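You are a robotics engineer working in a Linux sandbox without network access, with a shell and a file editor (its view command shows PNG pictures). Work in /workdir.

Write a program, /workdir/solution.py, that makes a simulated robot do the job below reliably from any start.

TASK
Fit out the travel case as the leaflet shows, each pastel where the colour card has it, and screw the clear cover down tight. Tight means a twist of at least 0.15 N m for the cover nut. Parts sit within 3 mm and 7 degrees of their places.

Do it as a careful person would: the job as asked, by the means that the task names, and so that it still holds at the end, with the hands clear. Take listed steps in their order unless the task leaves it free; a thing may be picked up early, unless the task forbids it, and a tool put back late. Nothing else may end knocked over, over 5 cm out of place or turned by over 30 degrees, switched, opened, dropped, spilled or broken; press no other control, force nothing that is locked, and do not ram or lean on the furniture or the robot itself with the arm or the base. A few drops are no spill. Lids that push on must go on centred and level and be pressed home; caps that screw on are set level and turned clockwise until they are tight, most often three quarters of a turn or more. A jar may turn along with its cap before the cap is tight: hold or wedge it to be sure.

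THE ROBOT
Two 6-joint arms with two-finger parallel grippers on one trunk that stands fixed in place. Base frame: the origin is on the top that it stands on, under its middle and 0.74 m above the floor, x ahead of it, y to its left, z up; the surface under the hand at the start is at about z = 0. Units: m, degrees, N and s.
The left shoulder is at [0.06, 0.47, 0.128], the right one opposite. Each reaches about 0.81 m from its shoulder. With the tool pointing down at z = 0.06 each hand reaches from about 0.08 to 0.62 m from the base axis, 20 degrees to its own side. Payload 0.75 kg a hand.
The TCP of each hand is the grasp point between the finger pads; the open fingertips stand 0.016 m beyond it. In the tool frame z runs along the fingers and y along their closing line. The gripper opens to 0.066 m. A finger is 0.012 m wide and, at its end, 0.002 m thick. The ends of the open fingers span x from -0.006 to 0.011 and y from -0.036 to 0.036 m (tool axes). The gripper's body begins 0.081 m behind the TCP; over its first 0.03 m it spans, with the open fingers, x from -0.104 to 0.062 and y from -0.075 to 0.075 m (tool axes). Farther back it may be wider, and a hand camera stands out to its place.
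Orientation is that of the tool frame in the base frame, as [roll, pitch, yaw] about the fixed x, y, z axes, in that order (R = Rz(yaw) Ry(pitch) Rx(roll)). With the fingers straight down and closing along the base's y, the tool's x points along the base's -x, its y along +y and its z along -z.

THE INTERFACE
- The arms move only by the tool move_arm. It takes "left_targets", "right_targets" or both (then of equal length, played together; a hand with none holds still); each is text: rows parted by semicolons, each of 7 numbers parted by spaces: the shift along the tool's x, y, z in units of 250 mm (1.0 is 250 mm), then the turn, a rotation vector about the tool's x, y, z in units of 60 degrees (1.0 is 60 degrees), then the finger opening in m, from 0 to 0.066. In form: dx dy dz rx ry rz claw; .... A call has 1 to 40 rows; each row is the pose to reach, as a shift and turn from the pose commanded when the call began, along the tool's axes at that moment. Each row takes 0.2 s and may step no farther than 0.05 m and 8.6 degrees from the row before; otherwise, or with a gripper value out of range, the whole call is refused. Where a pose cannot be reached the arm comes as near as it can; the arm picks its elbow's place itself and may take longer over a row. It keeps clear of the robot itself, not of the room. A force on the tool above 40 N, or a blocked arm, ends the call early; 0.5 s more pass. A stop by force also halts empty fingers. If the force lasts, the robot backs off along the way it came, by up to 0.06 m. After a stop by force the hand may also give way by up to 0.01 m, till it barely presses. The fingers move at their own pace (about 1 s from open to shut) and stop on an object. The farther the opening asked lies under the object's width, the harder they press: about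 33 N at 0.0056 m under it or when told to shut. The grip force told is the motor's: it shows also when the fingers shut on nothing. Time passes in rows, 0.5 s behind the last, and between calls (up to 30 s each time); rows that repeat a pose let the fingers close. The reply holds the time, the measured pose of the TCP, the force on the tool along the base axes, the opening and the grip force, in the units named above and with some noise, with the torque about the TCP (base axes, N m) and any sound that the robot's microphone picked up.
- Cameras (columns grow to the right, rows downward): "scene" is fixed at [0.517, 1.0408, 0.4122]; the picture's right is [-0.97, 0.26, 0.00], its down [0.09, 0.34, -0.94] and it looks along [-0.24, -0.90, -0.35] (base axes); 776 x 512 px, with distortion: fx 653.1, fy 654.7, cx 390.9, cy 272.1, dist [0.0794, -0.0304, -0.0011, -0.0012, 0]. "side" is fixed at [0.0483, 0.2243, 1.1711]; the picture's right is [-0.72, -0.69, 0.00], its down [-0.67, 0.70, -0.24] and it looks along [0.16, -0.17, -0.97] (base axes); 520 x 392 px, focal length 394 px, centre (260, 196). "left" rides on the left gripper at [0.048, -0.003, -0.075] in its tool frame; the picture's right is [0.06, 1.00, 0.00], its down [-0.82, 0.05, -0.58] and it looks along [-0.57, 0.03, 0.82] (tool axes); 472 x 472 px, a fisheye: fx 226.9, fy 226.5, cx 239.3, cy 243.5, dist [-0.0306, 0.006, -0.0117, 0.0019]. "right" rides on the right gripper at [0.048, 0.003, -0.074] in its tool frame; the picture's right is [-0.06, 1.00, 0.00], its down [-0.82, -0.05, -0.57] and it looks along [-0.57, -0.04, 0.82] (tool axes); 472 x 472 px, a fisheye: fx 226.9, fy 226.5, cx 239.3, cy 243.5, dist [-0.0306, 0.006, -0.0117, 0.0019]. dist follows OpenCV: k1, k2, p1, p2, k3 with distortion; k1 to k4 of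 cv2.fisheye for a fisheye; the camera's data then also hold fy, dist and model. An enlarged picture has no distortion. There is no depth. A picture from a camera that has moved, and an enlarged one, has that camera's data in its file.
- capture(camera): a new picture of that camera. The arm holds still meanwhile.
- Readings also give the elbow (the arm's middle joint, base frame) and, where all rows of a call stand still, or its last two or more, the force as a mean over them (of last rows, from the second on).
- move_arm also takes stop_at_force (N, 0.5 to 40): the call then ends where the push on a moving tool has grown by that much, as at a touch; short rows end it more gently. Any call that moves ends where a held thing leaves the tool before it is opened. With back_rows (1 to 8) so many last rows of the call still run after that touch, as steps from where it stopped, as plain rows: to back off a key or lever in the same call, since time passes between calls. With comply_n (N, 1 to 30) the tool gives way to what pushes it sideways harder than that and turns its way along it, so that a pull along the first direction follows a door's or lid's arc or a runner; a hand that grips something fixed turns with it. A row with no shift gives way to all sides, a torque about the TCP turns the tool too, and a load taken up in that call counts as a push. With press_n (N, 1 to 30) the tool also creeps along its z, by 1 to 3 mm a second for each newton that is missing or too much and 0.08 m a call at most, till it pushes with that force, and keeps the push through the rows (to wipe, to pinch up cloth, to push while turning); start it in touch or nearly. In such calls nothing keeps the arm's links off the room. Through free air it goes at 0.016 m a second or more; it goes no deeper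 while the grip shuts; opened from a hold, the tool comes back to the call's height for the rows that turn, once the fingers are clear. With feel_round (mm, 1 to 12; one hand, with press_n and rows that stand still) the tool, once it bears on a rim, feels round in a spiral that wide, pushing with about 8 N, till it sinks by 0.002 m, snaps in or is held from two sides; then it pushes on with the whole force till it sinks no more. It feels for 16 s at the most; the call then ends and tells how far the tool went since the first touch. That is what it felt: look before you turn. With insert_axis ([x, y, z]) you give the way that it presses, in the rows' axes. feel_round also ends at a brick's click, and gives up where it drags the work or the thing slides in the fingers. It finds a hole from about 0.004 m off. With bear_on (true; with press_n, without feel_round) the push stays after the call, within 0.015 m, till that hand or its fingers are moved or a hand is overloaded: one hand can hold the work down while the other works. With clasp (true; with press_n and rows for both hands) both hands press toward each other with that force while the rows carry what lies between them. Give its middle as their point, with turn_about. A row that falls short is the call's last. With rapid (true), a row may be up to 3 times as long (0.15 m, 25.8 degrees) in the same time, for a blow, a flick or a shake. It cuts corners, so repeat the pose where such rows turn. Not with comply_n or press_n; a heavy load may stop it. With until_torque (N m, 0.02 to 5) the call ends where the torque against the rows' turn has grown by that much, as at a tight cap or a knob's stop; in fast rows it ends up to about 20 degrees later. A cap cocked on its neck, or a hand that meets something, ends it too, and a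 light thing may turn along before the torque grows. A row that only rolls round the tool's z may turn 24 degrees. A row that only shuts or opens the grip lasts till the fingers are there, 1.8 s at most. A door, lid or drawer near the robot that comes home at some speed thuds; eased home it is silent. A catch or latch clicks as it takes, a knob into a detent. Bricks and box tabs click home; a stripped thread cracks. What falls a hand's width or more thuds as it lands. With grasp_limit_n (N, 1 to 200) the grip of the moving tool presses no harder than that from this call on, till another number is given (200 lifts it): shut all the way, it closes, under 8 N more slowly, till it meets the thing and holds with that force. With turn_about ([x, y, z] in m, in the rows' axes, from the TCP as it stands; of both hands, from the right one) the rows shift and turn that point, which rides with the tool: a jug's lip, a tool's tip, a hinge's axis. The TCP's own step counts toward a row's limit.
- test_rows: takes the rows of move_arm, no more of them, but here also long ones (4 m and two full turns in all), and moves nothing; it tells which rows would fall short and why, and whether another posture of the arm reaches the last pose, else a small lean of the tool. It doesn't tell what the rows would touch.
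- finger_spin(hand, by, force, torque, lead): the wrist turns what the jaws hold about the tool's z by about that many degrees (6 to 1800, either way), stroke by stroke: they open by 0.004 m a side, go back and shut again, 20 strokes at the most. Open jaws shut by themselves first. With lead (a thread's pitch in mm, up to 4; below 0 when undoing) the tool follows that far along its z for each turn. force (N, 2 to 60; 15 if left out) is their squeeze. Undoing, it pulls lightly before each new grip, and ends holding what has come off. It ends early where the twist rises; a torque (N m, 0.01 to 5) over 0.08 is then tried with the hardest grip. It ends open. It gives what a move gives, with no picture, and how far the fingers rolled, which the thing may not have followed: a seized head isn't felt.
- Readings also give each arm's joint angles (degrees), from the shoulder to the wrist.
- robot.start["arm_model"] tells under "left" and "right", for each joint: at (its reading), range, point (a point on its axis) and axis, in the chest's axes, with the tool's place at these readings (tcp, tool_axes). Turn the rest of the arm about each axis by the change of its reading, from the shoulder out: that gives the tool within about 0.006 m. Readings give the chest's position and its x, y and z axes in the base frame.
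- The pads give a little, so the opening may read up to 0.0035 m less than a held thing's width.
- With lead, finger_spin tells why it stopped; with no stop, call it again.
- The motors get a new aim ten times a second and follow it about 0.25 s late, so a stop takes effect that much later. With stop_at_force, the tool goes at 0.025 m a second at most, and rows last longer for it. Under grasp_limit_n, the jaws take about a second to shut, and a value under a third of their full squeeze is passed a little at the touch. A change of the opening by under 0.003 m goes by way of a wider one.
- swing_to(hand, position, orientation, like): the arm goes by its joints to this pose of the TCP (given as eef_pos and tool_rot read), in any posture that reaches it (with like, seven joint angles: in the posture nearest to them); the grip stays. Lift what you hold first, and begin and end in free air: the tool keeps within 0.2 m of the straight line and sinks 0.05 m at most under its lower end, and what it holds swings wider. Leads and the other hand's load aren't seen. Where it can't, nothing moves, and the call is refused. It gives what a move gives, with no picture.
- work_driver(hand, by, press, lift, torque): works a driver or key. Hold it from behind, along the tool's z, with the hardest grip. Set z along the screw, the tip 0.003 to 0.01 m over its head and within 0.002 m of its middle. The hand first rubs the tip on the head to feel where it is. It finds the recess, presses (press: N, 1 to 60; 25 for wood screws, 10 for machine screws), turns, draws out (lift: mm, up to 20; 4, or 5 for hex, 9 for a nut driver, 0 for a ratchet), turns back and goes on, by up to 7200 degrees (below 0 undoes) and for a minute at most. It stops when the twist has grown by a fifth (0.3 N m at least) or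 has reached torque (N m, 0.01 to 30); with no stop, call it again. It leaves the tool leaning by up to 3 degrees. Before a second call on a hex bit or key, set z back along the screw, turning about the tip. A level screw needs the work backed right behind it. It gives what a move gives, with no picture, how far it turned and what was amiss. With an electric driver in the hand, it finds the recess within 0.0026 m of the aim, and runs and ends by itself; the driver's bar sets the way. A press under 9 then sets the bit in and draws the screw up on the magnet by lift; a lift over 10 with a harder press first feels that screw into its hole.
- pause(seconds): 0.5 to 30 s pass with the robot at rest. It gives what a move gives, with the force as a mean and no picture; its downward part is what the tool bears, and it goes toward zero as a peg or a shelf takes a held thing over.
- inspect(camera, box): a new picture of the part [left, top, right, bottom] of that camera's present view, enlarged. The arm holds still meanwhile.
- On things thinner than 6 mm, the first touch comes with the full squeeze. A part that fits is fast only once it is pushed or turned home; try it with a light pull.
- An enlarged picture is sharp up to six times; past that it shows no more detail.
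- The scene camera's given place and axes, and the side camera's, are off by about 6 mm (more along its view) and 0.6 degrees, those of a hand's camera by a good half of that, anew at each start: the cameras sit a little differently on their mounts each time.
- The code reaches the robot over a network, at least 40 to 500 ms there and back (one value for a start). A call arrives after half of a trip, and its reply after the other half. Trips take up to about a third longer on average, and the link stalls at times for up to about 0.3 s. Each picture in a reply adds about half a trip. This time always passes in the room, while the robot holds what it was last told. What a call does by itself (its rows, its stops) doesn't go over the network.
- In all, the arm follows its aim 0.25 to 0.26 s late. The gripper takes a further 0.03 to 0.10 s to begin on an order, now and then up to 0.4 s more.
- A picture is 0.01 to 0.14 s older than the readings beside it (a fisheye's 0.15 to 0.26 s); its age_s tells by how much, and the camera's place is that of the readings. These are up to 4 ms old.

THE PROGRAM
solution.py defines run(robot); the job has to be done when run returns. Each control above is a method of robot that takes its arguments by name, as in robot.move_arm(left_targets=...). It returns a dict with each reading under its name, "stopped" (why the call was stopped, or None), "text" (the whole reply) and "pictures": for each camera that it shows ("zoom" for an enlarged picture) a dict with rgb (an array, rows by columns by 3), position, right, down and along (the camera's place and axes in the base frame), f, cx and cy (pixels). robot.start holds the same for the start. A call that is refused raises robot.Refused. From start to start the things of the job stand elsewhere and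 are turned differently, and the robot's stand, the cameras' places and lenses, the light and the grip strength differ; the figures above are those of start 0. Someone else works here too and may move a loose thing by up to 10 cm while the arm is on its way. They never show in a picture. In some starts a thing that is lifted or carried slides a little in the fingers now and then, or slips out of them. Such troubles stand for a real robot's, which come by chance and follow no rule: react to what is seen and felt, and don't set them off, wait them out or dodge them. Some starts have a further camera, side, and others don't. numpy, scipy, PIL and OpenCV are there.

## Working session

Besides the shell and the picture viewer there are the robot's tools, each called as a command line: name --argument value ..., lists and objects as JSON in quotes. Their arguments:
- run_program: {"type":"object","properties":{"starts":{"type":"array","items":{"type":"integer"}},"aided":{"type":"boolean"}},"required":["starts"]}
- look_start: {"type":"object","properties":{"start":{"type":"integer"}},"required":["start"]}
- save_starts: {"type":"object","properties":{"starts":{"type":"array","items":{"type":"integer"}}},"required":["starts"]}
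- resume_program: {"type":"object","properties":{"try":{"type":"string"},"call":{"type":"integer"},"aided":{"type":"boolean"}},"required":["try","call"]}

Start 0 reads:
t: 0.0
left_eef_pos: [0.3466, 0.0627, 0.2111]
left_tool_rot: [178.9, -0.9, 179.6]
left_force: [0.0, 0.3, -0.1]
left_torque: [-0.01, 0.03, 0.0]
left_grip_width: 0.066
left_grasp_force: 0.1
left_joint angles: [54.8, 31.8, 0.0, 46.9, 0.1, 102.8, 54.4]
left_elbow: [0.1798, 0.299, 0.3519]
right_eef_pos: [0.3996, -0.3025, 0.2132]
right_tool_rot: [-179.6, -1.1, -179.8]
right_force: [0.7, 0.0, -0.2]
right_torque: [-0.01, 0.02, -0.02]
right_grip_width: 0.066
right_grasp_force: 0.1
right_joint angles: [26.2, 4.5, 0.0, 87.3, 0.1, 89.4, 26.0]
right_elbow: [0.134, -0.4331, 0.4219]
chest position: [0.0002, 0.0001, 0.1279]
chest axes: [[1.0, -0.0002, 0.0], [0.0002, 1.0, 0.0], [0.0, 0.0, 1.0]]
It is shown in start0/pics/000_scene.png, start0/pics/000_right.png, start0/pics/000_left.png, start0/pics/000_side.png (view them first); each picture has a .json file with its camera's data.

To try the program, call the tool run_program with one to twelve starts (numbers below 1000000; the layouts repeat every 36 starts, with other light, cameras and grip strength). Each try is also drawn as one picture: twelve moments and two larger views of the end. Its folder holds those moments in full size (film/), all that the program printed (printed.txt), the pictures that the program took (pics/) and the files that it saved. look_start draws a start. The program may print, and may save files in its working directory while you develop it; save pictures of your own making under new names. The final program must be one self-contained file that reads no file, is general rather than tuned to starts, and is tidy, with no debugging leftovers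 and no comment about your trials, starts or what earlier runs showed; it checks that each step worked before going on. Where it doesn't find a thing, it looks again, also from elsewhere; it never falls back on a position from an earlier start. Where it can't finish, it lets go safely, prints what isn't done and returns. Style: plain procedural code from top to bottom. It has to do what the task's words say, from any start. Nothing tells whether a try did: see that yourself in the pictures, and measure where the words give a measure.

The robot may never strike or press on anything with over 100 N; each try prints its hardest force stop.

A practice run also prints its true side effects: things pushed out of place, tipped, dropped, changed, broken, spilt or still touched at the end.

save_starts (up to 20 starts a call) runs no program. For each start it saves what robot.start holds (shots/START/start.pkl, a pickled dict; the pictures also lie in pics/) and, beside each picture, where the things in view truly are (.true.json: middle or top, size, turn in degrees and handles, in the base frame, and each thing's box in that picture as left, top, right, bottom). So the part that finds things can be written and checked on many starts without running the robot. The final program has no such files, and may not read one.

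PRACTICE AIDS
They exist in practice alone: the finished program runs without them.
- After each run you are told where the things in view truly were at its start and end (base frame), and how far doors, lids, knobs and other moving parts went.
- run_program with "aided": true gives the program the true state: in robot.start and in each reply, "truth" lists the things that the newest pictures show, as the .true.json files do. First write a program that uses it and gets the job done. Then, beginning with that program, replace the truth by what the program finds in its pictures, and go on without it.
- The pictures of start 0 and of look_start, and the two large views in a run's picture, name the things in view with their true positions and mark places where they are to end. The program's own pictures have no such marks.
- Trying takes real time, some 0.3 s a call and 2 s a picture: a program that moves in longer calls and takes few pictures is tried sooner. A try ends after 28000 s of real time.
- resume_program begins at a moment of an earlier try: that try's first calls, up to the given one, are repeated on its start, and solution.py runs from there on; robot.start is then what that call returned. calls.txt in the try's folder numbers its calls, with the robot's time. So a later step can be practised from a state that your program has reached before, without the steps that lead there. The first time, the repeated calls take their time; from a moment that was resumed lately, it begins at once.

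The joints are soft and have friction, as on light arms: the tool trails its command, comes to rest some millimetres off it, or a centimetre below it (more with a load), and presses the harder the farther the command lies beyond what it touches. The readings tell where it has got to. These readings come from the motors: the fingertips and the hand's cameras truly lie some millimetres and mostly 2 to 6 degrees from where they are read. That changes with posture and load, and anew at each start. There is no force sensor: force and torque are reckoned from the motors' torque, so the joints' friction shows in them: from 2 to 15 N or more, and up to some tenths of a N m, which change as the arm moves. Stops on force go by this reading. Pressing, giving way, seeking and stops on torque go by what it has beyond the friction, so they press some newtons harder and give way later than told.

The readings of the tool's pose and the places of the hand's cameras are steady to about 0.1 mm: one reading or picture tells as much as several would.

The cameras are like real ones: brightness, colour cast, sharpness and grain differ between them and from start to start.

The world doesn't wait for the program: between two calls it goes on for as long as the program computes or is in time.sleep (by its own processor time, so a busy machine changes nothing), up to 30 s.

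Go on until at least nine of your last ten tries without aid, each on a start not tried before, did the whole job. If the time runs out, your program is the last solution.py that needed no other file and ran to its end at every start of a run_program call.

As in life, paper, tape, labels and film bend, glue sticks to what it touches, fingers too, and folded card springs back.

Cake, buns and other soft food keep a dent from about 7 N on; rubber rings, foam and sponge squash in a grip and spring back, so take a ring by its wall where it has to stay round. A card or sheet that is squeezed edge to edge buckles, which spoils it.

```bash
cd /workdir; ls -laR . | head -50; cat start0/pics/*.json | head -150; nproc; free -g; python3 -c "import cv2, scipy, numpy; print(cv2.__version__, scipy.__version__, numpy.__version__)"
```

```text
.:
total 16
drwxr-xr-x  4 agent agent 4096 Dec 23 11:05 .
drwxr-xr-x 22 root  root  4096 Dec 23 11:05 ..
drwxr-xr-x  2 agent agent 4096 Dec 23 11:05 pics
drwxr-xr-x  3 agent agent 4096 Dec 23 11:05 start0

./pics:
total 8
drwxr-xr-x 2 agent agent 4096 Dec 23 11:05 .
drwxr-xr-x 4 agent agent 4096 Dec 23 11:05 ..

./start0:
total 12
drwxr-xr-x 3 agent agent 4096 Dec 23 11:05 .
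drwxr-xr-x 4 agent agent 4096 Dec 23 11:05 ..
drwxr-xr-x 2 agent agent 4096 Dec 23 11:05 pics

./start0/pics:
total 1616
drwxr-xr-x 2 agent agent   4096 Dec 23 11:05 .
drwxr-xr-x 3 agent agent   4096 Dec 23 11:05 ..
-rw-r--r-- 1 agent agent    274 Jan  1  1970 000_left.json
-rw-r--r-- 1 agent agent 302364 Jan  1  1970 000_left.png
-rw-r--r-- 1 agent agent    276 Jan  1  1970 000_right.json
-rw-r--r-- 1 agent agent 323395 Jan  1  1970 000_right.png
-rw-r--r-- 1 agent agent    273 Jan  1  1970 000_scene.json
-rw-r--r-- 1 agent agent 644849 Jan  1  1970 000_scene.png
-rw-r--r-- 1 agent agent    198 Jan  1  1970 000_side.json
-rw-r--r-- 1 agent agent 355884 Jan  1  1970 000_side.png
{"position": [0.2987, 0.0591, 0.2868], "right": [-0.0506, 0.9986, 0.0187], "down": [0.8255, 0.0313, 0.5635], "along": [0.5621, 0.0439, -0.8259], "f": 226.9, "cx": 239.3, "cy": 243.5, "fy": 226.5, "dist": [-0.0306, 0.006, -0.0117, 0.0019], "model": "fisheye", "age_s": 0.186}{"position": [0.3539, -0.299, 0.2883], "right": [0.0579, 0.9982, -0.0107], "down": [0.8277, -0.0421, 0.5595], "along": [0.5581, -0.0412, -0.8288], "f": 226.9, "cx": 239.3, "cy": 243.5, "fy": 226.5, "dist": [-0.0306, 0.006, -0.0117, 0.0019], "model": "fisheye", "age_s": 0.187}{"position": [0.517, 1.0408, 0.4122], "right": [-0.9664, 0.257, 0.0], "down": [0.091, 0.3421, -0.9352], "along": [-0.2404, -0.9038, -0.354], "f": 653.1, "cx": 390.9, "cy": 272.1, "fy": 654.7, "dist": [0.0794, -0.0304, -0.0011, -0.0012, 0], "model": "radial", "age_s": 0.07}{"position": [0.0483, 0.2243, 1.1711], "right": [-0.724, -0.6898, 0.0], "down": [-0.6704, 0.7036, -0.2356], "along": [0.1625, -0.1706, -0.9719], "f": 393.5, "cx": 260.0, "cy": 196.0, "age_s": 0.079}2
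               total        used        free      shared  buff/cache   available
Mem:               3           0           3           0           0           3
Swap:              0           0           0
4.12.0 1.16.1 2.3.5
```

View /workdir/start0/pics/000_scene.png

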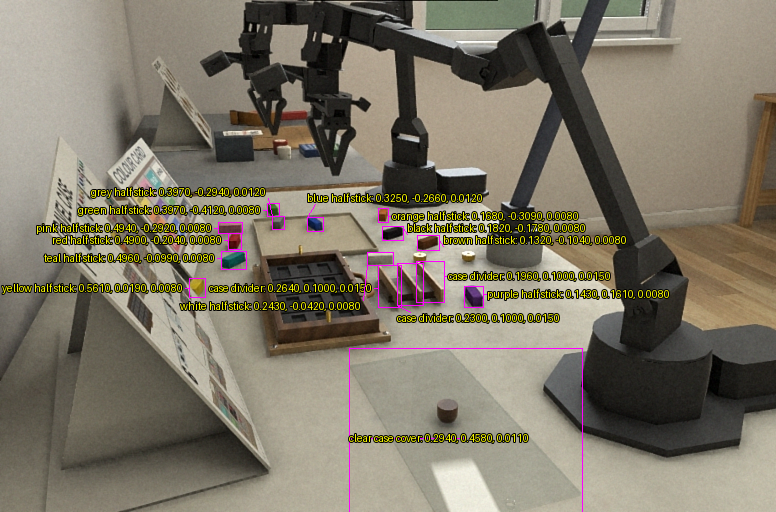

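View /workdir/start0/pics/000_right.png

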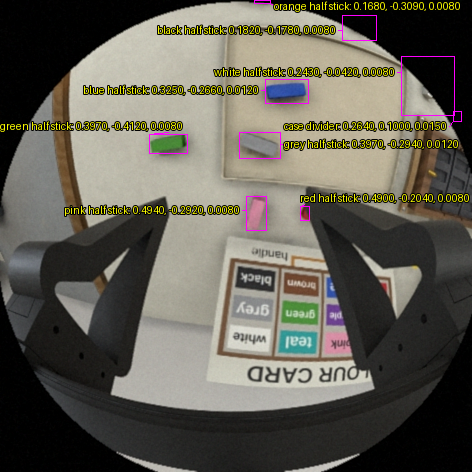

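View /workdir/start0/pics/000_left.png

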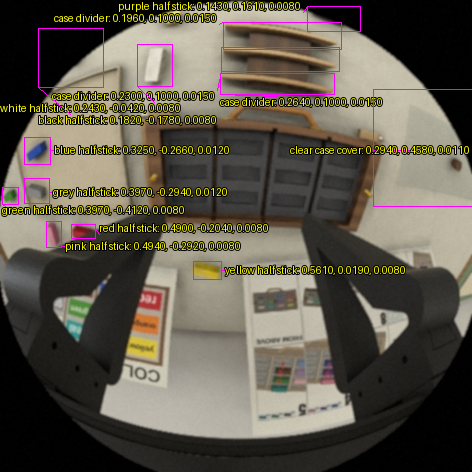

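View /workdir/start0/pics/000_side.png

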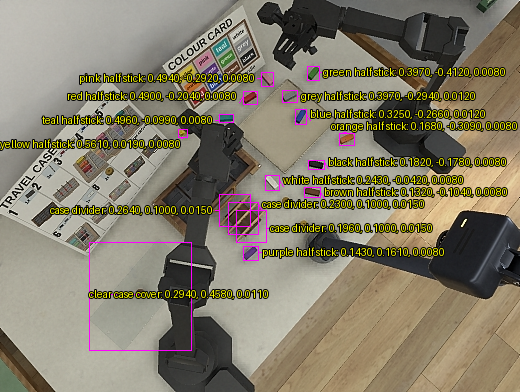

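save_starts --starts '[0,1,2,3,4,5,6,7,8,9,10,11,12,13,14,15,16,17]'

```text
shots/0: start.pkl, pics/000_scene.true.json, pics/000_right.true.json, pics/000_left.true.json, pics/000_side.true.json
shots/1: start.pkl, pics/000_scene.true.json, pics/000_right.true.json, pics/000_left.true.json, pics/000_side.true.json
shots/2: start.pkl, pics/000_scene.true.json, pics/000_right.true.json, pics/000_left.true.json, pics/000_side.true.json
shots/3: start.pkl, pics/000_scene.true.json, pics/000_right.true.json, pics/000_left.true.json, pics/000_side.true.json
shots/4: start.pkl, pics/000_scene.true.json, pics/000_right.true.json, pics/000_left.true.json, pics/000_side.true.json
shots/5: start.pkl, pics/000_scene.true.json, pics/000_right.true.json, pics/000_left.true.json, pics/000_side.true.json
shots/6: start.pkl, pics/000_scene.true.json, pics/000_right.true.json, pics/000_left.true.json, pics/000_side.true.json
shots/7: start.pkl, pics/000_scene.true.json, pics/000_right.true.json, pics/000_left.true.json, pics/000_side.true.json
shots/8: start.pkl, pics/000_scene.true.json, pics/000_right.true.json, pics/000_left.true.json, pics/000_side.true.json
shots/9: start.pkl, pics/000_scene.true.json, pics/000_right.true.json, pics/000_left.true.json, pics/000_side.true.json
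shots/10: start.pkl, pics/000_scene.true.json, pics/000_right.true.json, pics/000_left.true.json, pics/000_side.true.json
shots/11: start.pkl, pics/000_scene.true.json, pics/000_right.true.json, pics/000_left.true.json, pics/000_side.true.json
shots/12: start.pkl, pics/000_scene.true.json, pics/000_right.true.json, pics/000_left.true.json, pics/000_side.true.json
shots/13: start.pkl, pics/000_scene.true.json, pics/000_right.true.json, pics/000_left.true.json, pics/000_side.true.json
shots/14: start.pkl, pics/000_scene.true.json, pics/000_right.true.json, pics/000_left.true.json, pics/000_side.true.json
shots/15: start.pkl, pics/000_scene.true.json, pics/000_right.true.json, pics/000_left.true.json, pics/000_side.true.json
shots/16: start.pkl, pics/000_scene.true.json, pics/000_right.true.json, pics/000_left.true.json, pics/000_side.true.json
shots/17: start.pkl, pics/000_scene.true.json, pics/000_right.true.json, pics/000_left.true.json, pics/000_side.true.json
```

look_start --start 1

```text
t: 0.0
left_eef_pos: [0.3493, 0.0429, 0.2107]
left_tool_rot: [178.8, -0.8, 179.6]
left_force: [-0.3, 0.3, 0.1]
left_torque: [-0.03, -0.02, 0.01]
left_grip_width: 0.0659
left_grasp_force: 0.1
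left_joint angles: [55.9, 38.3, 0.0, 35.5, 0.1, 107.7, 55.4]
left_elbow: [0.1909, 0.277, 0.3268]
right_eef_pos: [0.3306, -0.2546, 0.2139]
right_tool_rot: [-179.4, -0.9, -179.7]
right_force: [-0.7, 0.0, 0.0]
right_torque: [-0.01, 0.02, 0.01]
right_grip_width: 0.0659
right_grasp_force: 0.0
right_joint angles: [38.5, -1.8, 0.0, 94.9, 0.1, 88.0, 38.1]
right_elbow: [0.0989, -0.4389, 0.4299]
chest position: [-0.0002, 0.0001, 0.1281]
chest axes: [[1.0, 0.0, 0.0], [0.0, 1.0, 0.0], [0.0, 0.0, 1.0]]
pictures: runs/002_start1/pics/000_scene.png, runs/002_start1/pics/000_right.png, runs/002_start1/pics/000_left.png, runs/002_start1/pics/000_side.png
```

```bash
cd /workdir; ls shots/0/pics; python3 -c "
import json,pickle
for c in ['scene','side','left','right']:
    d=json.load(open(f'shots/0/pics/000_{c}.true.json'))
    print(c, type(d))
    for t in (d if isinstance(d,list) else d.items()): print('  ',t)
s=pickle.load(open('shots/0/start.pkl','rb'))
for k,v in s.items():
    if k!='pictures': print(k,v)
for k,v in s['pictures'].items(): print(k,{a:(b if a!='rgb' else b.shape) for a,b in v.items()})
"
```

```text
000_left.json
000_left.png
000_left.true.json
000_right.json
000_right.png
000_right.true.json
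000_scene.json
000_scene.png
000_scene.true.json
000_side.json
000_side.png
000_side.true.json
scene <class 'dict'>
   ('time_s', 0.0)
   ('things', [{'name': 'case divider', 'centre': [0.196, 0.1, 0.015], 'size': [0.005, 0.126, 0.022], 'yaw': 0.0, 'tilt': 0, 'foot_top_z': [0.004, 0.027], 'box': [416, 261, 444, 302]}, {'name': 'case divider', 'centre': [0.23, 0.1, 0.015], 'size': [0.005, 0.126, 0.022], 'yaw': 0.0, 'tilt': 0, 'foot_top_z': [0.004, 0.027], 'box': [397, 263, 423, 305]}, {'name': 'case divider', 'centre': [0.264, 0.1, 0.015], 'size': [0.005, 0.126, 0.022], 'yaw': 0.0, 'tilt': 0, 'foot_top_z': [0.004, 0.027], 'box': [378, 265, 401, 307]}, {'name': 'yellow half stick', 'centre': [0.561, 0.019, 0.008], 'size': [0.045, 0.017, 0.017], 'yaw': 74.0, 'tilt': 0, 'foot_top_z': [0.0, 0.017], 'box': [189, 278, 205, 297]}, {'name': 'orange half stick', 'centre': [0.168, -0.309, 0.008], 'size': [0.045, 0.017, 0.017], 'yaw': -111.0, 'tilt': 0, 'foot_top_z': [0.0, 0.017], 'box': [378, 208, 388, 222]}, {'name': 'red half stick', 'centre': [0.49, -0.204, 0.008], 'size': [0.045, 0.017, 0.017], 'yaw': -102.0, 'tilt': 0, 'foot_top_z': [0.0, 0.017], 'box': [228, 233, 241, 249]}, {'name': 'pink half stick', 'centre': [0.494, -0.292, 0.008], 'size': [0.045, 0.017, 0.017], 'yaw': -10.0, 'tilt': 0, 'foot_top_z': [0.0, 0.017], 'box': [218, 222, 242, 233]}, {'name': 'purple half stick', 'centre': [0.143, 0.161, 0.008], 'size': [0.045, 0.017, 0.017], 'yaw': 84.0, 'tilt': 0, 'foot_top_z': [0.0, 0.017], 'box': [464, 286, 483, 307]}, {'name': 'blue half stick', 'centre': [0.325, -0.266, 0.012], 'size': [0.045, 0.017, 0.017], 'yaw': -77.0, 'tilt': 0, 'foot_top_z': [0.004, 0.021], 'box': [307, 217, 323, 231]}, {'name': 'teal half stick', 'centre': [0.496, -0.099, 0.008], 'size': [0.045, 0.017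, 0.017], 'yaw': -132.0, 'tilt': 0, 'foot_top_z': [0.0, 0.017], 'box': [221, 251, 246, 269]}, {'name': 'green half stick', 'centre': [0.397, -0.412, 0.008], 'size': [0.045, 0.017, 0.017], 'yaw': 96.0, 'tilt': 0, 'foot_top_z': [0.0, 0.017], 'box': [267, 203, 279, 216]}, {'name': 'brown half stick', 'centre': [0.132, -0.104, 0.008], 'size': [0.045, 0.017, 0.017], 'yaw': 31.0, 'tilt': 0, 'foot_top_z': [0.0, 0.017], 'box': [417, 235, 439, 250]}, {'name': 'white half stick', 'centre': [0.243, -0.042, 0.008], 'size': [0.045, 0.017, 0.017], 'yaw': 173.0, 'tilt': 0, 'foot_top_z': [0.0, 0.017], 'box': [367, 252, 393, 265]}, {'name': 'grey half stick', 'centre': [0.397, -0.294, 0.012], 'size': [0.045, 0.017, 0.017], 'yaw': 73.0, 'tilt': 0, 'foot_top_z': [0.004, 0.021], 'box': [272, 216, 284, 229]}, {'name': 'black half stick', 'centre': [0.182, -0.178, 0.008], 'size': [0.045, 0.017, 0.017], 'yaw': 30.0, 'tilt': 0, 'foot_top_z': [0.0, 0.017], 'box': [382, 226, 403, 240]}, {'name': 'clear case cover', 'centre': [0.294, 0.458, 0.011], 'size': [0.295, 0.137, 0.022], 'yaw': -86.0, 'tilt': 0, 'foot_top_z': [0.0, 0.022], 'box': [349, 348, 582, 531]}])
side <class 'dict'>
   ('time_s', 0.0)
   ('things', [{'name': 'case divider', 'centre': [0.196, 0.1, 0.015], 'size': [0.005, 0.126, 0.022], 'yaw': 0.0, 'tilt': 0, 'foot_top_z': [0.004, 0.027], 'box': [236, 210, 266, 242]}, {'name': 'case divider', 'centre': [0.23, 0.1, 0.015], 'size': [0.005, 0.126, 0.022], 'yaw': 0.0, 'tilt': 0, 'foot_top_z': [0.004, 0.027], 'box': [228, 202, 258, 234]}, {'name': 'case divider', 'centre': [0.264, 0.1, 0.015], 'size': [0.005, 0.126, 0.022], 'yaw': 0.0, 'tilt': 0, 'foot_top_z': [0.004, 0.027], 'box': [219, 194, 250, 226]}, {'name': 'yellow half stick', 'centre': [0.561, 0.019, 0.008], 'size': [0.045, 0.017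, 0.017], 'yaw': 74.0, 'tilt': 0, 'foot_top_z': [0.0, 0.017], 'box': [178, 129, 187, 137]}, {'name': 'orange half stick', 'centre': [0.168, -0.309, 0.008], 'size': [0.045, 0.017, 0.017], 'yaw': -111.0, 'tilt': 0, 'foot_top_z': [0.0, 0.017], 'box': [339, 133, 354, 145]}, {'name': 'red half stick', 'centre': [0.49, -0.204, 0.008], 'size': [0.045, 0.017, 0.017], 'yaw': -102.0, 'tilt': 0, 'foot_top_z': [0.0, 0.017], 'box': [243, 91, 257, 104]}, {'name': 'pink half stick', 'centre': [0.494, -0.292, 0.008], 'size': [0.045, 0.017, 0.017], 'yaw': -10.0, 'tilt': 0, 'foot_top_z': [0.0, 0.017], 'box': [261, 72, 273, 86]}, {'name': 'purple half stick', 'centre': [0.143, 0.161, 0.008], 'size': [0.045, 0.017, 0.017], 'yaw': 84.0, 'tilt': 0, 'foot_top_z': [0.0, 0.017], 'box': [243, 246, 258, 260]}, {'name': 'blue half stick', 'centre': [0.325, -0.266, 0.012], 'size': [0.045, 0.017, 0.017], 'yaw': -77.0, 'tilt': 0, 'foot_top_z': [0.004, 0.021], 'box': [295, 109, 306, 124]}, {'name': 'teal half stick', 'centre': [0.496, -0.099, 0.008], 'size': [0.045, 0.017, 0.017], 'yaw': -132.0, 'tilt': 0, 'foot_top_z': [0.0, 0.017], 'box': [219, 114, 233, 122]}, {'name': 'green half stick', 'centre': [0.397, -0.412, 0.008], 'size': [0.045, 0.017, 0.017], 'yaw': 96.0, 'tilt': 0, 'foot_top_z': [0.0, 0.017], 'box': [307, 66, 319, 80]}, {'name': 'brown half stick', 'centre': [0.132, -0.104, 0.008], 'size': [0.045, 0.017, 0.017], 'yaw': 31.0, 'tilt': 0, 'foot_top_z': [0.0, 0.017], 'box': [304, 187, 320, 197]}, {'name': 'white half stick', 'centre': [0.243, -0.042, 0.008], 'size': [0.045, 0.017, 0.017], 'yaw': 173.0, 'tilt': 0, 'foot_top_z': [0.0, 0.017], 'box': [265, 175, 279, 190]}, {'name': 'grey half stick', 'centre': [0.397, -0.294, 0.012], 'size': [0.045, 0.017, 0.017], 'yaw': 73.0, 'tilt': 0, 'foot_top_z':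 [0.004, 0.021], 'box': [282, 90, 297, 102]}, {'name': 'black half stick', 'centre': [0.182, -0.178, 0.008], 'size': [0.045, 0.017, 0.017], 'yaw': 30.0, 'tilt': 0, 'foot_top_z': [0.0, 0.017], 'box': [308, 160, 324, 169]}, {'name': 'clear case cover', 'centre': [0.294, 0.458, 0.011], 'size': [0.295, 0.137, 0.022], 'yaw': -86.0, 'tilt': 0, 'foot_top_z': [0.0, 0.022], 'box': [89, 242, 191, 350]}])
left <class 'dict'>
   ('time_s', 0.0)
   ('things', [{'name': 'case divider', 'centre': [0.196, 0.1, 0.015], 'size': [0.005, 0.126, 0.022], 'yaw': 0.0, 'tilt': 0, 'foot_top_z': [0.004, 0.027], 'box': [223, 22, 341, 49]}, {'name': 'case divider', 'centre': [0.23, 0.1, 0.015], 'size': [0.005, 0.126, 0.022], 'yaw': 0.0, 'tilt': 0, 'foot_top_z': [0.004, 0.027], 'box': [221, 47, 339, 71]}, {'name': 'case divider', 'centre': [0.264, 0.1, 0.015], 'size': [0.005, 0.126, 0.022], 'yaw': 0.0, 'tilt': 0, 'foot_top_z': [0.004, 0.027], 'box': [220, 73, 334, 94]}, {'name': 'yellow half stick', 'centre': [0.561, 0.019, 0.008], 'size': [0.045, 0.017, 0.017], 'yaw': 74.0, 'tilt': 0, 'foot_top_z': [0.0, 0.017], 'box': [193, 261, 221, 279]}, {'name': 'orange half stick', 'centre': [0.168, -0.309, 0.008], 'size': [0.045, 0.017, 0.017], 'yaw': -111.0, 'tilt': 0, 'foot_top_z': [0.0, 0.017]}, {'name': 'red half stick', 'centre': [0.49, -0.204, 0.008], 'size': [0.045, 0.017, 0.017], 'yaw': -102.0, 'tilt': 0, 'foot_top_z': [0.0, 0.017], 'box': [71, 224, 95, 238]}, {'name': 'pink half stick', 'centre': [0.494, -0.292, 0.008], 'size': [0.045, 0.017, 0.017], 'yaw': -10.0, 'tilt': 0, 'foot_top_z': [0.0, 0.017], 'box': [46, 221, 61, 247]}, {'name': 'purple half stick', 'centre': [0.143, 0.161, 0.008], 'size': [0.045, 0.017, 0.017], 'yaw': 84.0, 'tilt': 0, 'foot_top_z': [0.0, 0.017], 'box': [307, 6, 360, 31]},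 {'name': 'blue half stick', 'centre': [0.325, -0.266, 0.012], 'size': [0.045, 0.017, 0.017], 'yaw': -77.0, 'tilt': 0, 'foot_top_z': [0.004, 0.021], 'box': [24, 137, 50, 164]}, {'name': 'teal half stick', 'centre': [0.496, -0.099, 0.008], 'size': [0.045, 0.017, 0.017], 'yaw': -132.0, 'tilt': 0, 'foot_top_z': [0.0, 0.017]}, {'name': 'green half stick', 'centre': [0.397, -0.412, 0.008], 'size': [0.045, 0.017, 0.017], 'yaw': 96.0, 'tilt': 0, 'foot_top_z': [0.0, 0.017], 'box': [2, 187, 18, 204]}, {'name': 'brown half stick', 'centre': [0.132, -0.104, 0.008], 'size': [0.045, 0.017, 0.017], 'yaw': 31.0, 'tilt': 0, 'foot_top_z': [0.0, 0.017]}, {'name': 'white half stick', 'centre': [0.243, -0.042, 0.008], 'size': [0.045, 0.017, 0.017], 'yaw': 173.0, 'tilt': 0, 'foot_top_z': [0.0, 0.017], 'box': [137, 44, 172, 86]}, {'name': 'grey half stick', 'centre': [0.397, -0.294, 0.012], 'size': [0.045, 0.017, 0.017], 'yaw': 73.0, 'tilt': 0, 'foot_top_z': [0.004, 0.021], 'box': [24, 178, 49, 203]}, {'name': 'black half stick', 'centre': [0.182, -0.178, 0.008], 'size': [0.045, 0.017, 0.017], 'yaw': 30.0, 'tilt': 0, 'foot_top_z': [0.0, 0.017], 'box': [38, 28, 103, 87]}, {'name': 'clear case cover', 'centre': [0.294, 0.458, 0.011], 'size': [0.295, 0.137, 0.022], 'yaw': -86.0, 'tilt': 0, 'foot_top_z': [0.0, 0.022], 'box': [373, 89, 482, 206]}])
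right <class 'dict'>
   ('time_s', 0.0)
   ('things', [{'name': 'case divider', 'centre': [0.196, 0.1, 0.015], 'size': [0.005, 0.126, 0.022], 'yaw': 0.0, 'tilt': 0, 'foot_top_z': [0.004, 0.027]}, {'name': 'case divider', 'centre': [0.23, 0.1, 0.015], 'size': [0.005, 0.126, 0.022], 'yaw': 0.0, 'tilt': 0, 'foot_top_z': [0.004, 0.027]}, {'name': 'case divider', 'centre': [0.264, 0.1, 0.015], 'size': [0.005, 0.126, 0.022], 'yaw': 0.0, 'tilt': 0, 'foot_top_z': [0.004, 0.027], 'box': [453, 111, 461, 121]}, {'name': 'yellow half stick', 'centre': [0.561, 0.019, 0.008], 'size': [0.045, 0.017, 0.017], 'yaw': 74.0, 'tilt': 0, 'foot_top_z': [0.0, 0.017]}, {'name': 'orange half stick', 'centre': [0.168, -0.309, 0.008], 'size': [0.045, 0.017, 0.017], 'yaw': -111.0, 'tilt': 0, 'foot_top_z': [0.0, 0.017], 'box': [254, 0, 270, 3]}, {'name': 'red half stick', 'centre': [0.49, -0.204, 0.008], 'size': [0.045, 0.017, 0.017], 'yaw': -102.0, 'tilt': 0, 'foot_top_z': [0.0, 0.017], 'box': [300, 206, 309, 220]}, {'name': 'pink half stick', 'centre': [0.494, -0.292, 0.008], 'size': [0.045, 0.017, 0.017], 'yaw': -10.0, 'tilt': 0, 'foot_top_z': [0.0, 0.017], 'box': [246, 196, 266, 230]}, {'name': 'purple half stick', 'centre': [0.143, 0.161, 0.008], 'size': [0.045, 0.017, 0.017], 'yaw': 84.0, 'tilt': 0, 'foot_top_z': [0.0, 0.017]}, {'name': 'blue half stick', 'centre': [0.325, -0.266, 0.012], 'size': [0.045, 0.017, 0.017], 'yaw': -77.0, 'tilt': 0, 'foot_top_z': [0.004, 0.021], 'box': [265, 79, 308, 103]}, {'name': 'teal half stick', 'centre': [0.496, -0.099, 0.008], 'size': [0.045, 0.017, 0.017], 'yaw': -132.0, 'tilt': 0, 'foot_top_z': [0.0, 0.017]}, {'name': 'green half stick', 'centre': [0.397, -0.412, 0.008], 'size': [0.045, 0.017, 0.017], 'yaw': 96.0, 'tilt': 0, 'foot_top_z': [0.0, 0.017], 'box':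 [149, 134, 187, 153]}, {'name': 'brown half stick', 'centre': [0.132, -0.104, 0.008], 'size': [0.045, 0.017, 0.017], 'yaw': 31.0, 'tilt': 0, 'foot_top_z': [0.0, 0.017]}, {'name': 'white half stick', 'centre': [0.243, -0.042, 0.008], 'size': [0.045, 0.017, 0.017], 'yaw': 173.0, 'tilt': 0, 'foot_top_z': [0.0, 0.017], 'box': [401, 56, 454, 115]}, {'name': 'grey half stick', 'centre': [0.397, -0.294, 0.012], 'size': [0.045, 0.017, 0.017], 'yaw': 73.0, 'tilt': 0, 'foot_top_z': [0.004, 0.021], 'box': [239, 132, 280, 158]}, {'name': 'black half stick', 'centre': [0.182, -0.178, 0.008], 'size': [0.045, 0.017, 0.017], 'yaw': 30.0, 'tilt': 0, 'foot_top_z': [0.0, 0.017], 'box': [342, 15, 376, 40]}, {'name': 'clear case cover', 'centre': [0.294, 0.458, 0.011], 'size': [0.295, 0.137, 0.022], 'yaw': -86.0, 'tilt': 0, 'foot_top_z': [0.0, 0.022]}])
stopped None
text t: 0.0
left_eef_pos: [0.3466, 0.0627, 0.2111]
left_tool_rot: [178.9, -0.9, 179.6]
left_force: [0.0, 0.3, -0.1]
left_torque: [-0.01, 0.03, 0.0]
left_grip_width: 0.066
left_grasp_force: 0.1
left_joint angles: [54.8, 31.8, 0.0, 46.9, 0.1, 102.8, 54.4]
left_elbow: [0.1798, 0.299, 0.3519]
right_eef_pos: [0.3996, -0.3025, 0.2132]
right_tool_rot: [-179.6, -1.1, -179.8]
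right_force: [0.7, 0.0, -0.2]
right_torque: [-0.01, 0.02, -0.02]
right_grip_width: 0.066
right_grasp_force: 0.1
right_joint angles: [26.2, 4.5, 0.0, 87.3, 0.1, 89.4, 26.0]
right_elbow: [0.134, -0.4331, 0.4219]
chest position: [0.0002, 0.0001, 0.1279]
chest axes: [[1.0, -0.0002, 0.0], [0.0002, 1.0, 0.0], [0.0, 0.0, 1.0]]
t 0.0
left_eef_pos [0.3466, 0.0627, 0.2111]
left_tool_rot [178.9, -0.9, 179.6]
left_force [0.0, 0.3, -0.1]
left_torque [-0.01, 0.03, 0.0]
left_grip_width 0.066
left_grasp_force 0.1
left_joint angles [54.8, 31.8, 0.0, 46.9, 0.1, 102.8, 54.4]
left_elbow [0.1798, 0.299, 0.3519]
right_eef_pos [0.3996, -0.3025, 0.2132]
right_tool_rot [-179.6, -1.1, -179.8]
right_force [0.7, 0.0, -0.2]
right_torque [-0.01, 0.02, -0.02]
right_grip_width 0.066
right_grasp_force 0.1
right_joint angles [26.2, 4.5, 0.0, 87.3, 0.1, 89.4, 26.0]
right_elbow [0.134, -0.4331, 0.4219]
chest position [0.0002, 0.0001, 0.1279]
chest axes [[1.0, -0.0002, 0.0], [0.0002, 1.0, 0.0], [0.0, 0.0, 1.0]]
arm_model {'left': {'at': [54.84, 31.77, 0.0, 46.9, 0.09, 102.77, 54.37], 'range': [[-175.0, 175.0], [-104.0, 70.0], [0.0, 0.0], [2.0, 178.0], [-175.0, 175.0], [-105.0, 126.0], [-175.0, 175.0]], 'point': [[0.06, 0.47, -0.048], [0.06, 0.47, 0.0], [0.06, 0.47, 0.0], [0.1801, 0.2995, 0.2237], [0.2931, 0.1392, 0.263], [0.3495, 0.059, 0.2827], [0.3479, 0.0611, 0.178]], 'axis': [[0.0, 0.0, -1.0], [0.8175, 0.5759, 0.0], [0.0, 0.0, 0.0], [0.8175, 0.5759, 0.0], [-0.5647, 0.8016, -0.1964], [0.8177, 0.5757, -0.0016], [0.0158, -0.0197, 0.9997]], 'slides': [False, False, False, False, False, False, False], 'tcp': [0.3465, 0.0629, 0.083], 'tool_axes': [[-0.9999, 0.0076, 0.0152], [0.0079, 0.9998, 0.0196], [-0.015, 0.0197, -0.9997]]}, 'right': {'at': [26.2, 4.54, 0.0, 87.26, 0.1, 89.43, 25.98], 'range': [[-175.0, 175.0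], [-104.0, 70.0], [0.0, 0.0], [2.0, 178.0], [-175.0, 175.0], [-105.0, 126.0], [-175.0, 175.0]], 'point': [[0.06, -0.47, -0.048], [0.06, -0.47, 0.0], [0.06, -0.47, 0.0], [0.1346, -0.4333, 0.2944], [0.3139, -0.345, 0.2881], [0.4036, -0.3009, 0.2849], [0.4015, -0.3017, 0.1802]], 'axis': [[0.0, 0.0, 1.0], [-0.4415, 0.8973, 0.0], [0.0, 0.0, 0.0], [-0.4415, 0.8973, 0.0], [0.8968, 0.4413, -0.0315], [-0.4415, 0.8973, 0.0018], [-0.02, -0.0079, -0.9998]], 'slides': [False, False, False, False, False, False, False], 'tcp': [0.3997, -0.3025, 0.0852], 'tool_axes': [[-0.9998, -0.003, 0.0193], [-0.0032, 1.0, -0.0078], [-0.0192, -0.0079, -0.9998]]}}
scene {'position': array([0.517 , 1.0408, 0.4122]), 'right': array([-0.9664,  0.257 ,  0.    ]), 'down': array([ 0.091 ,  0.3421, -0.9352]), 'along': array([-0.2404, -0.9038, -0.354 ]), 'f': 653.1, 'cx': 390.9, 'cy': 272.1, 'fy': 654.7, 'dist': array([ 0.0794, -0.0304, -0.0011, -0.0012,  0.    ]), 'model': 'radial', 'age_s': 0.07, 'rgb': (512, 776, 3)}
right {'position': array([ 0.3539, -0.299 ,  0.2883]), 'right': array([ 0.0579,  0.9982, -0.0107]), 'down': array([ 0.8277, -0.0421,  0.5595]), 'along': array([ 0.5581, -0.0412, -0.8288]), 'f': 226.9, 'cx': 239.3, 'cy': 243.5, 'fy': 226.5, 'dist': array([-0.0306,  0.006 , -0.0117,  0.0019]), 'model': 'fisheye', 'age_s': 0.187, 'rgb': (472, 472, 3)}
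left {'position': array([0.2987, 0.0591, 0.2868]), 'right': array([-0.0506,  0.9986,  0.0187]), 'down': array([0.8255, 0.0313, 0.5635]), 'along': array([ 0.5621,  0.0439, -0.8259]), 'f': 226.9, 'cx': 239.3, 'cy': 243.5, 'fy': 226.5, 'dist': array([-0.0306,  0.006 , -0.0117,  0.0019]), 'model': 'fisheye', 'age_s': 0.186, 'rgb': (472, 472, 3)}
side {'position': array([0.0483, 0.2243, 1.1711]), 'right': array([-0.724 , -0.6898,  0.    ]), 'down': array([-0.6704,  0.7036, -0.2356]), 'along': array([ 0.1625, -0.1706, -0.9719]), 'f': 393.5, 'cx': 260.0, 'cy': 196.0, 'age_s': 0.079, 'rgb': (392, 520, 3)}
```

save_starts --starts '[18,19,20,21,22,23,24,25,26,27,28,29,30,31,32,33,34,35]'

```text
shots/18: start.pkl, pics/000_scene.true.json, pics/000_right.true.json, pics/000_left.true.json, pics/000_side.true.json
shots/19: start.pkl, pics/000_scene.true.json, pics/000_right.true.json, pics/000_left.true.json, pics/000_side.true.json
shots/20: start.pkl, pics/000_scene.true.json, pics/000_right.true.json, pics/000_left.true.json, pics/000_side.true.json
shots/21: start.pkl, pics/000_scene.true.json, pics/000_right.true.json, pics/000_left.true.json, pics/000_side.true.json
shots/22: start.pkl, pics/000_scene.true.json, pics/000_right.true.json, pics/000_left.true.json, pics/000_side.true.json
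shots/23: start.pkl, pics/000_scene.true.json, pics/000_right.true.json, pics/000_left.true.json, pics/000_side.true.json
shots/24: start.pkl, pics/000_scene.true.json, pics/000_right.true.json, pics/000_left.true.json, pics/000_side.true.json
shots/25: start.pkl, pics/000_scene.true.json, pics/000_right.true.json, pics/000_left.true.json, pics/000_side.true.json
shots/26: start.pkl, pics/000_scene.true.json, pics/000_right.true.json, pics/000_left.true.json, pics/000_side.true.json
shots/27: start.pkl, pics/000_scene.true.json, pics/000_right.true.json, pics/000_left.true.json, pics/000_side.true.json
shots/28: start.pkl, pics/000_scene.true.json, pics/000_right.true.json, pics/000_left.true.json, pics/000_side.true.json
shots/29: start.pkl, pics/000_scene.true.json, pics/000_right.true.json, pics/000_left.true.json, pics/000_side.true.json
shots/30: start.pkl, pics/000_scene.true.json, pics/000_right.true.json, pics/000_left.true.json, pics/000_side.true.json
shots/31: start.pkl, pics/000_scene.true.json, pics/000_right.true.json, pics/000_left.true.json, pics/000_side.true.json
shots/32: start.pkl, pics/000_scene.true.json, pics/000_right.true.json, pics/000_left.true.json, pics/000_side.true.json
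shots/33: start.pkl, pics/000_scene.true.json, pics/000_right.true.json, pics/000_left.true.json, pics/000_side.true.json
shots/34: start.pkl, pics/000_scene.true.json, pics/000_right.true.json, pics/000_left.true.json, pics/000_side.true.json
shots/35: start.pkl, pics/000_scene.true.json, pics/000_right.true.json, pics/000_left.true.json, pics/000_side.true.json
```

```bash
cd /workdir; mkdir -p v; cat > mont.py <<'E'
import sys
from PIL import Image, ImageDraw
def mont(files,out,cols=3,scale=1,labels=None):
    ims=[Image.open(f).convert('RGB') if isinstance(f,str) else (Image.fromarray(f) if not isinstance(f,Image.Image) else f) for f in files]
    w=int(max(i.width for i in ims)*scale);h=int(max(i.height for i in ims)*scale)
    rows=(len(ims)+cols-1)//cols
    M=Image.new('RGB',(w*cols,h*rows))
    for k,i in enumerate(ims):
        i=i.resize((int(i.width*scale),int(i.height*scale)),Image.LANCZOS)
        ImageDraw.Draw(i).text((2,2),str(labels[k]) if labels else (files[k][-40:] if isinstance(files[k],str) else str(k)),fill=(255,255,0))
        M.paste(i,((k%cols)*w,(k//cols)*h))
    M.save(out)
if __name__=='__main__':
    mont(sys.argv[4:],sys.argv[1],int(sys.argv[2]),float(sys.argv[3]))
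E
python3 mont.py v/a.png 3 1.2 shots/{0,1,2,3,4,5,6,7,8}/pics/000_side.png
python3 mont.py v/b.png 3 0.85 shots/{0,1,2,3,4,5,6,7,8}/pics/000_scene.png
```

```text
(no output)
```

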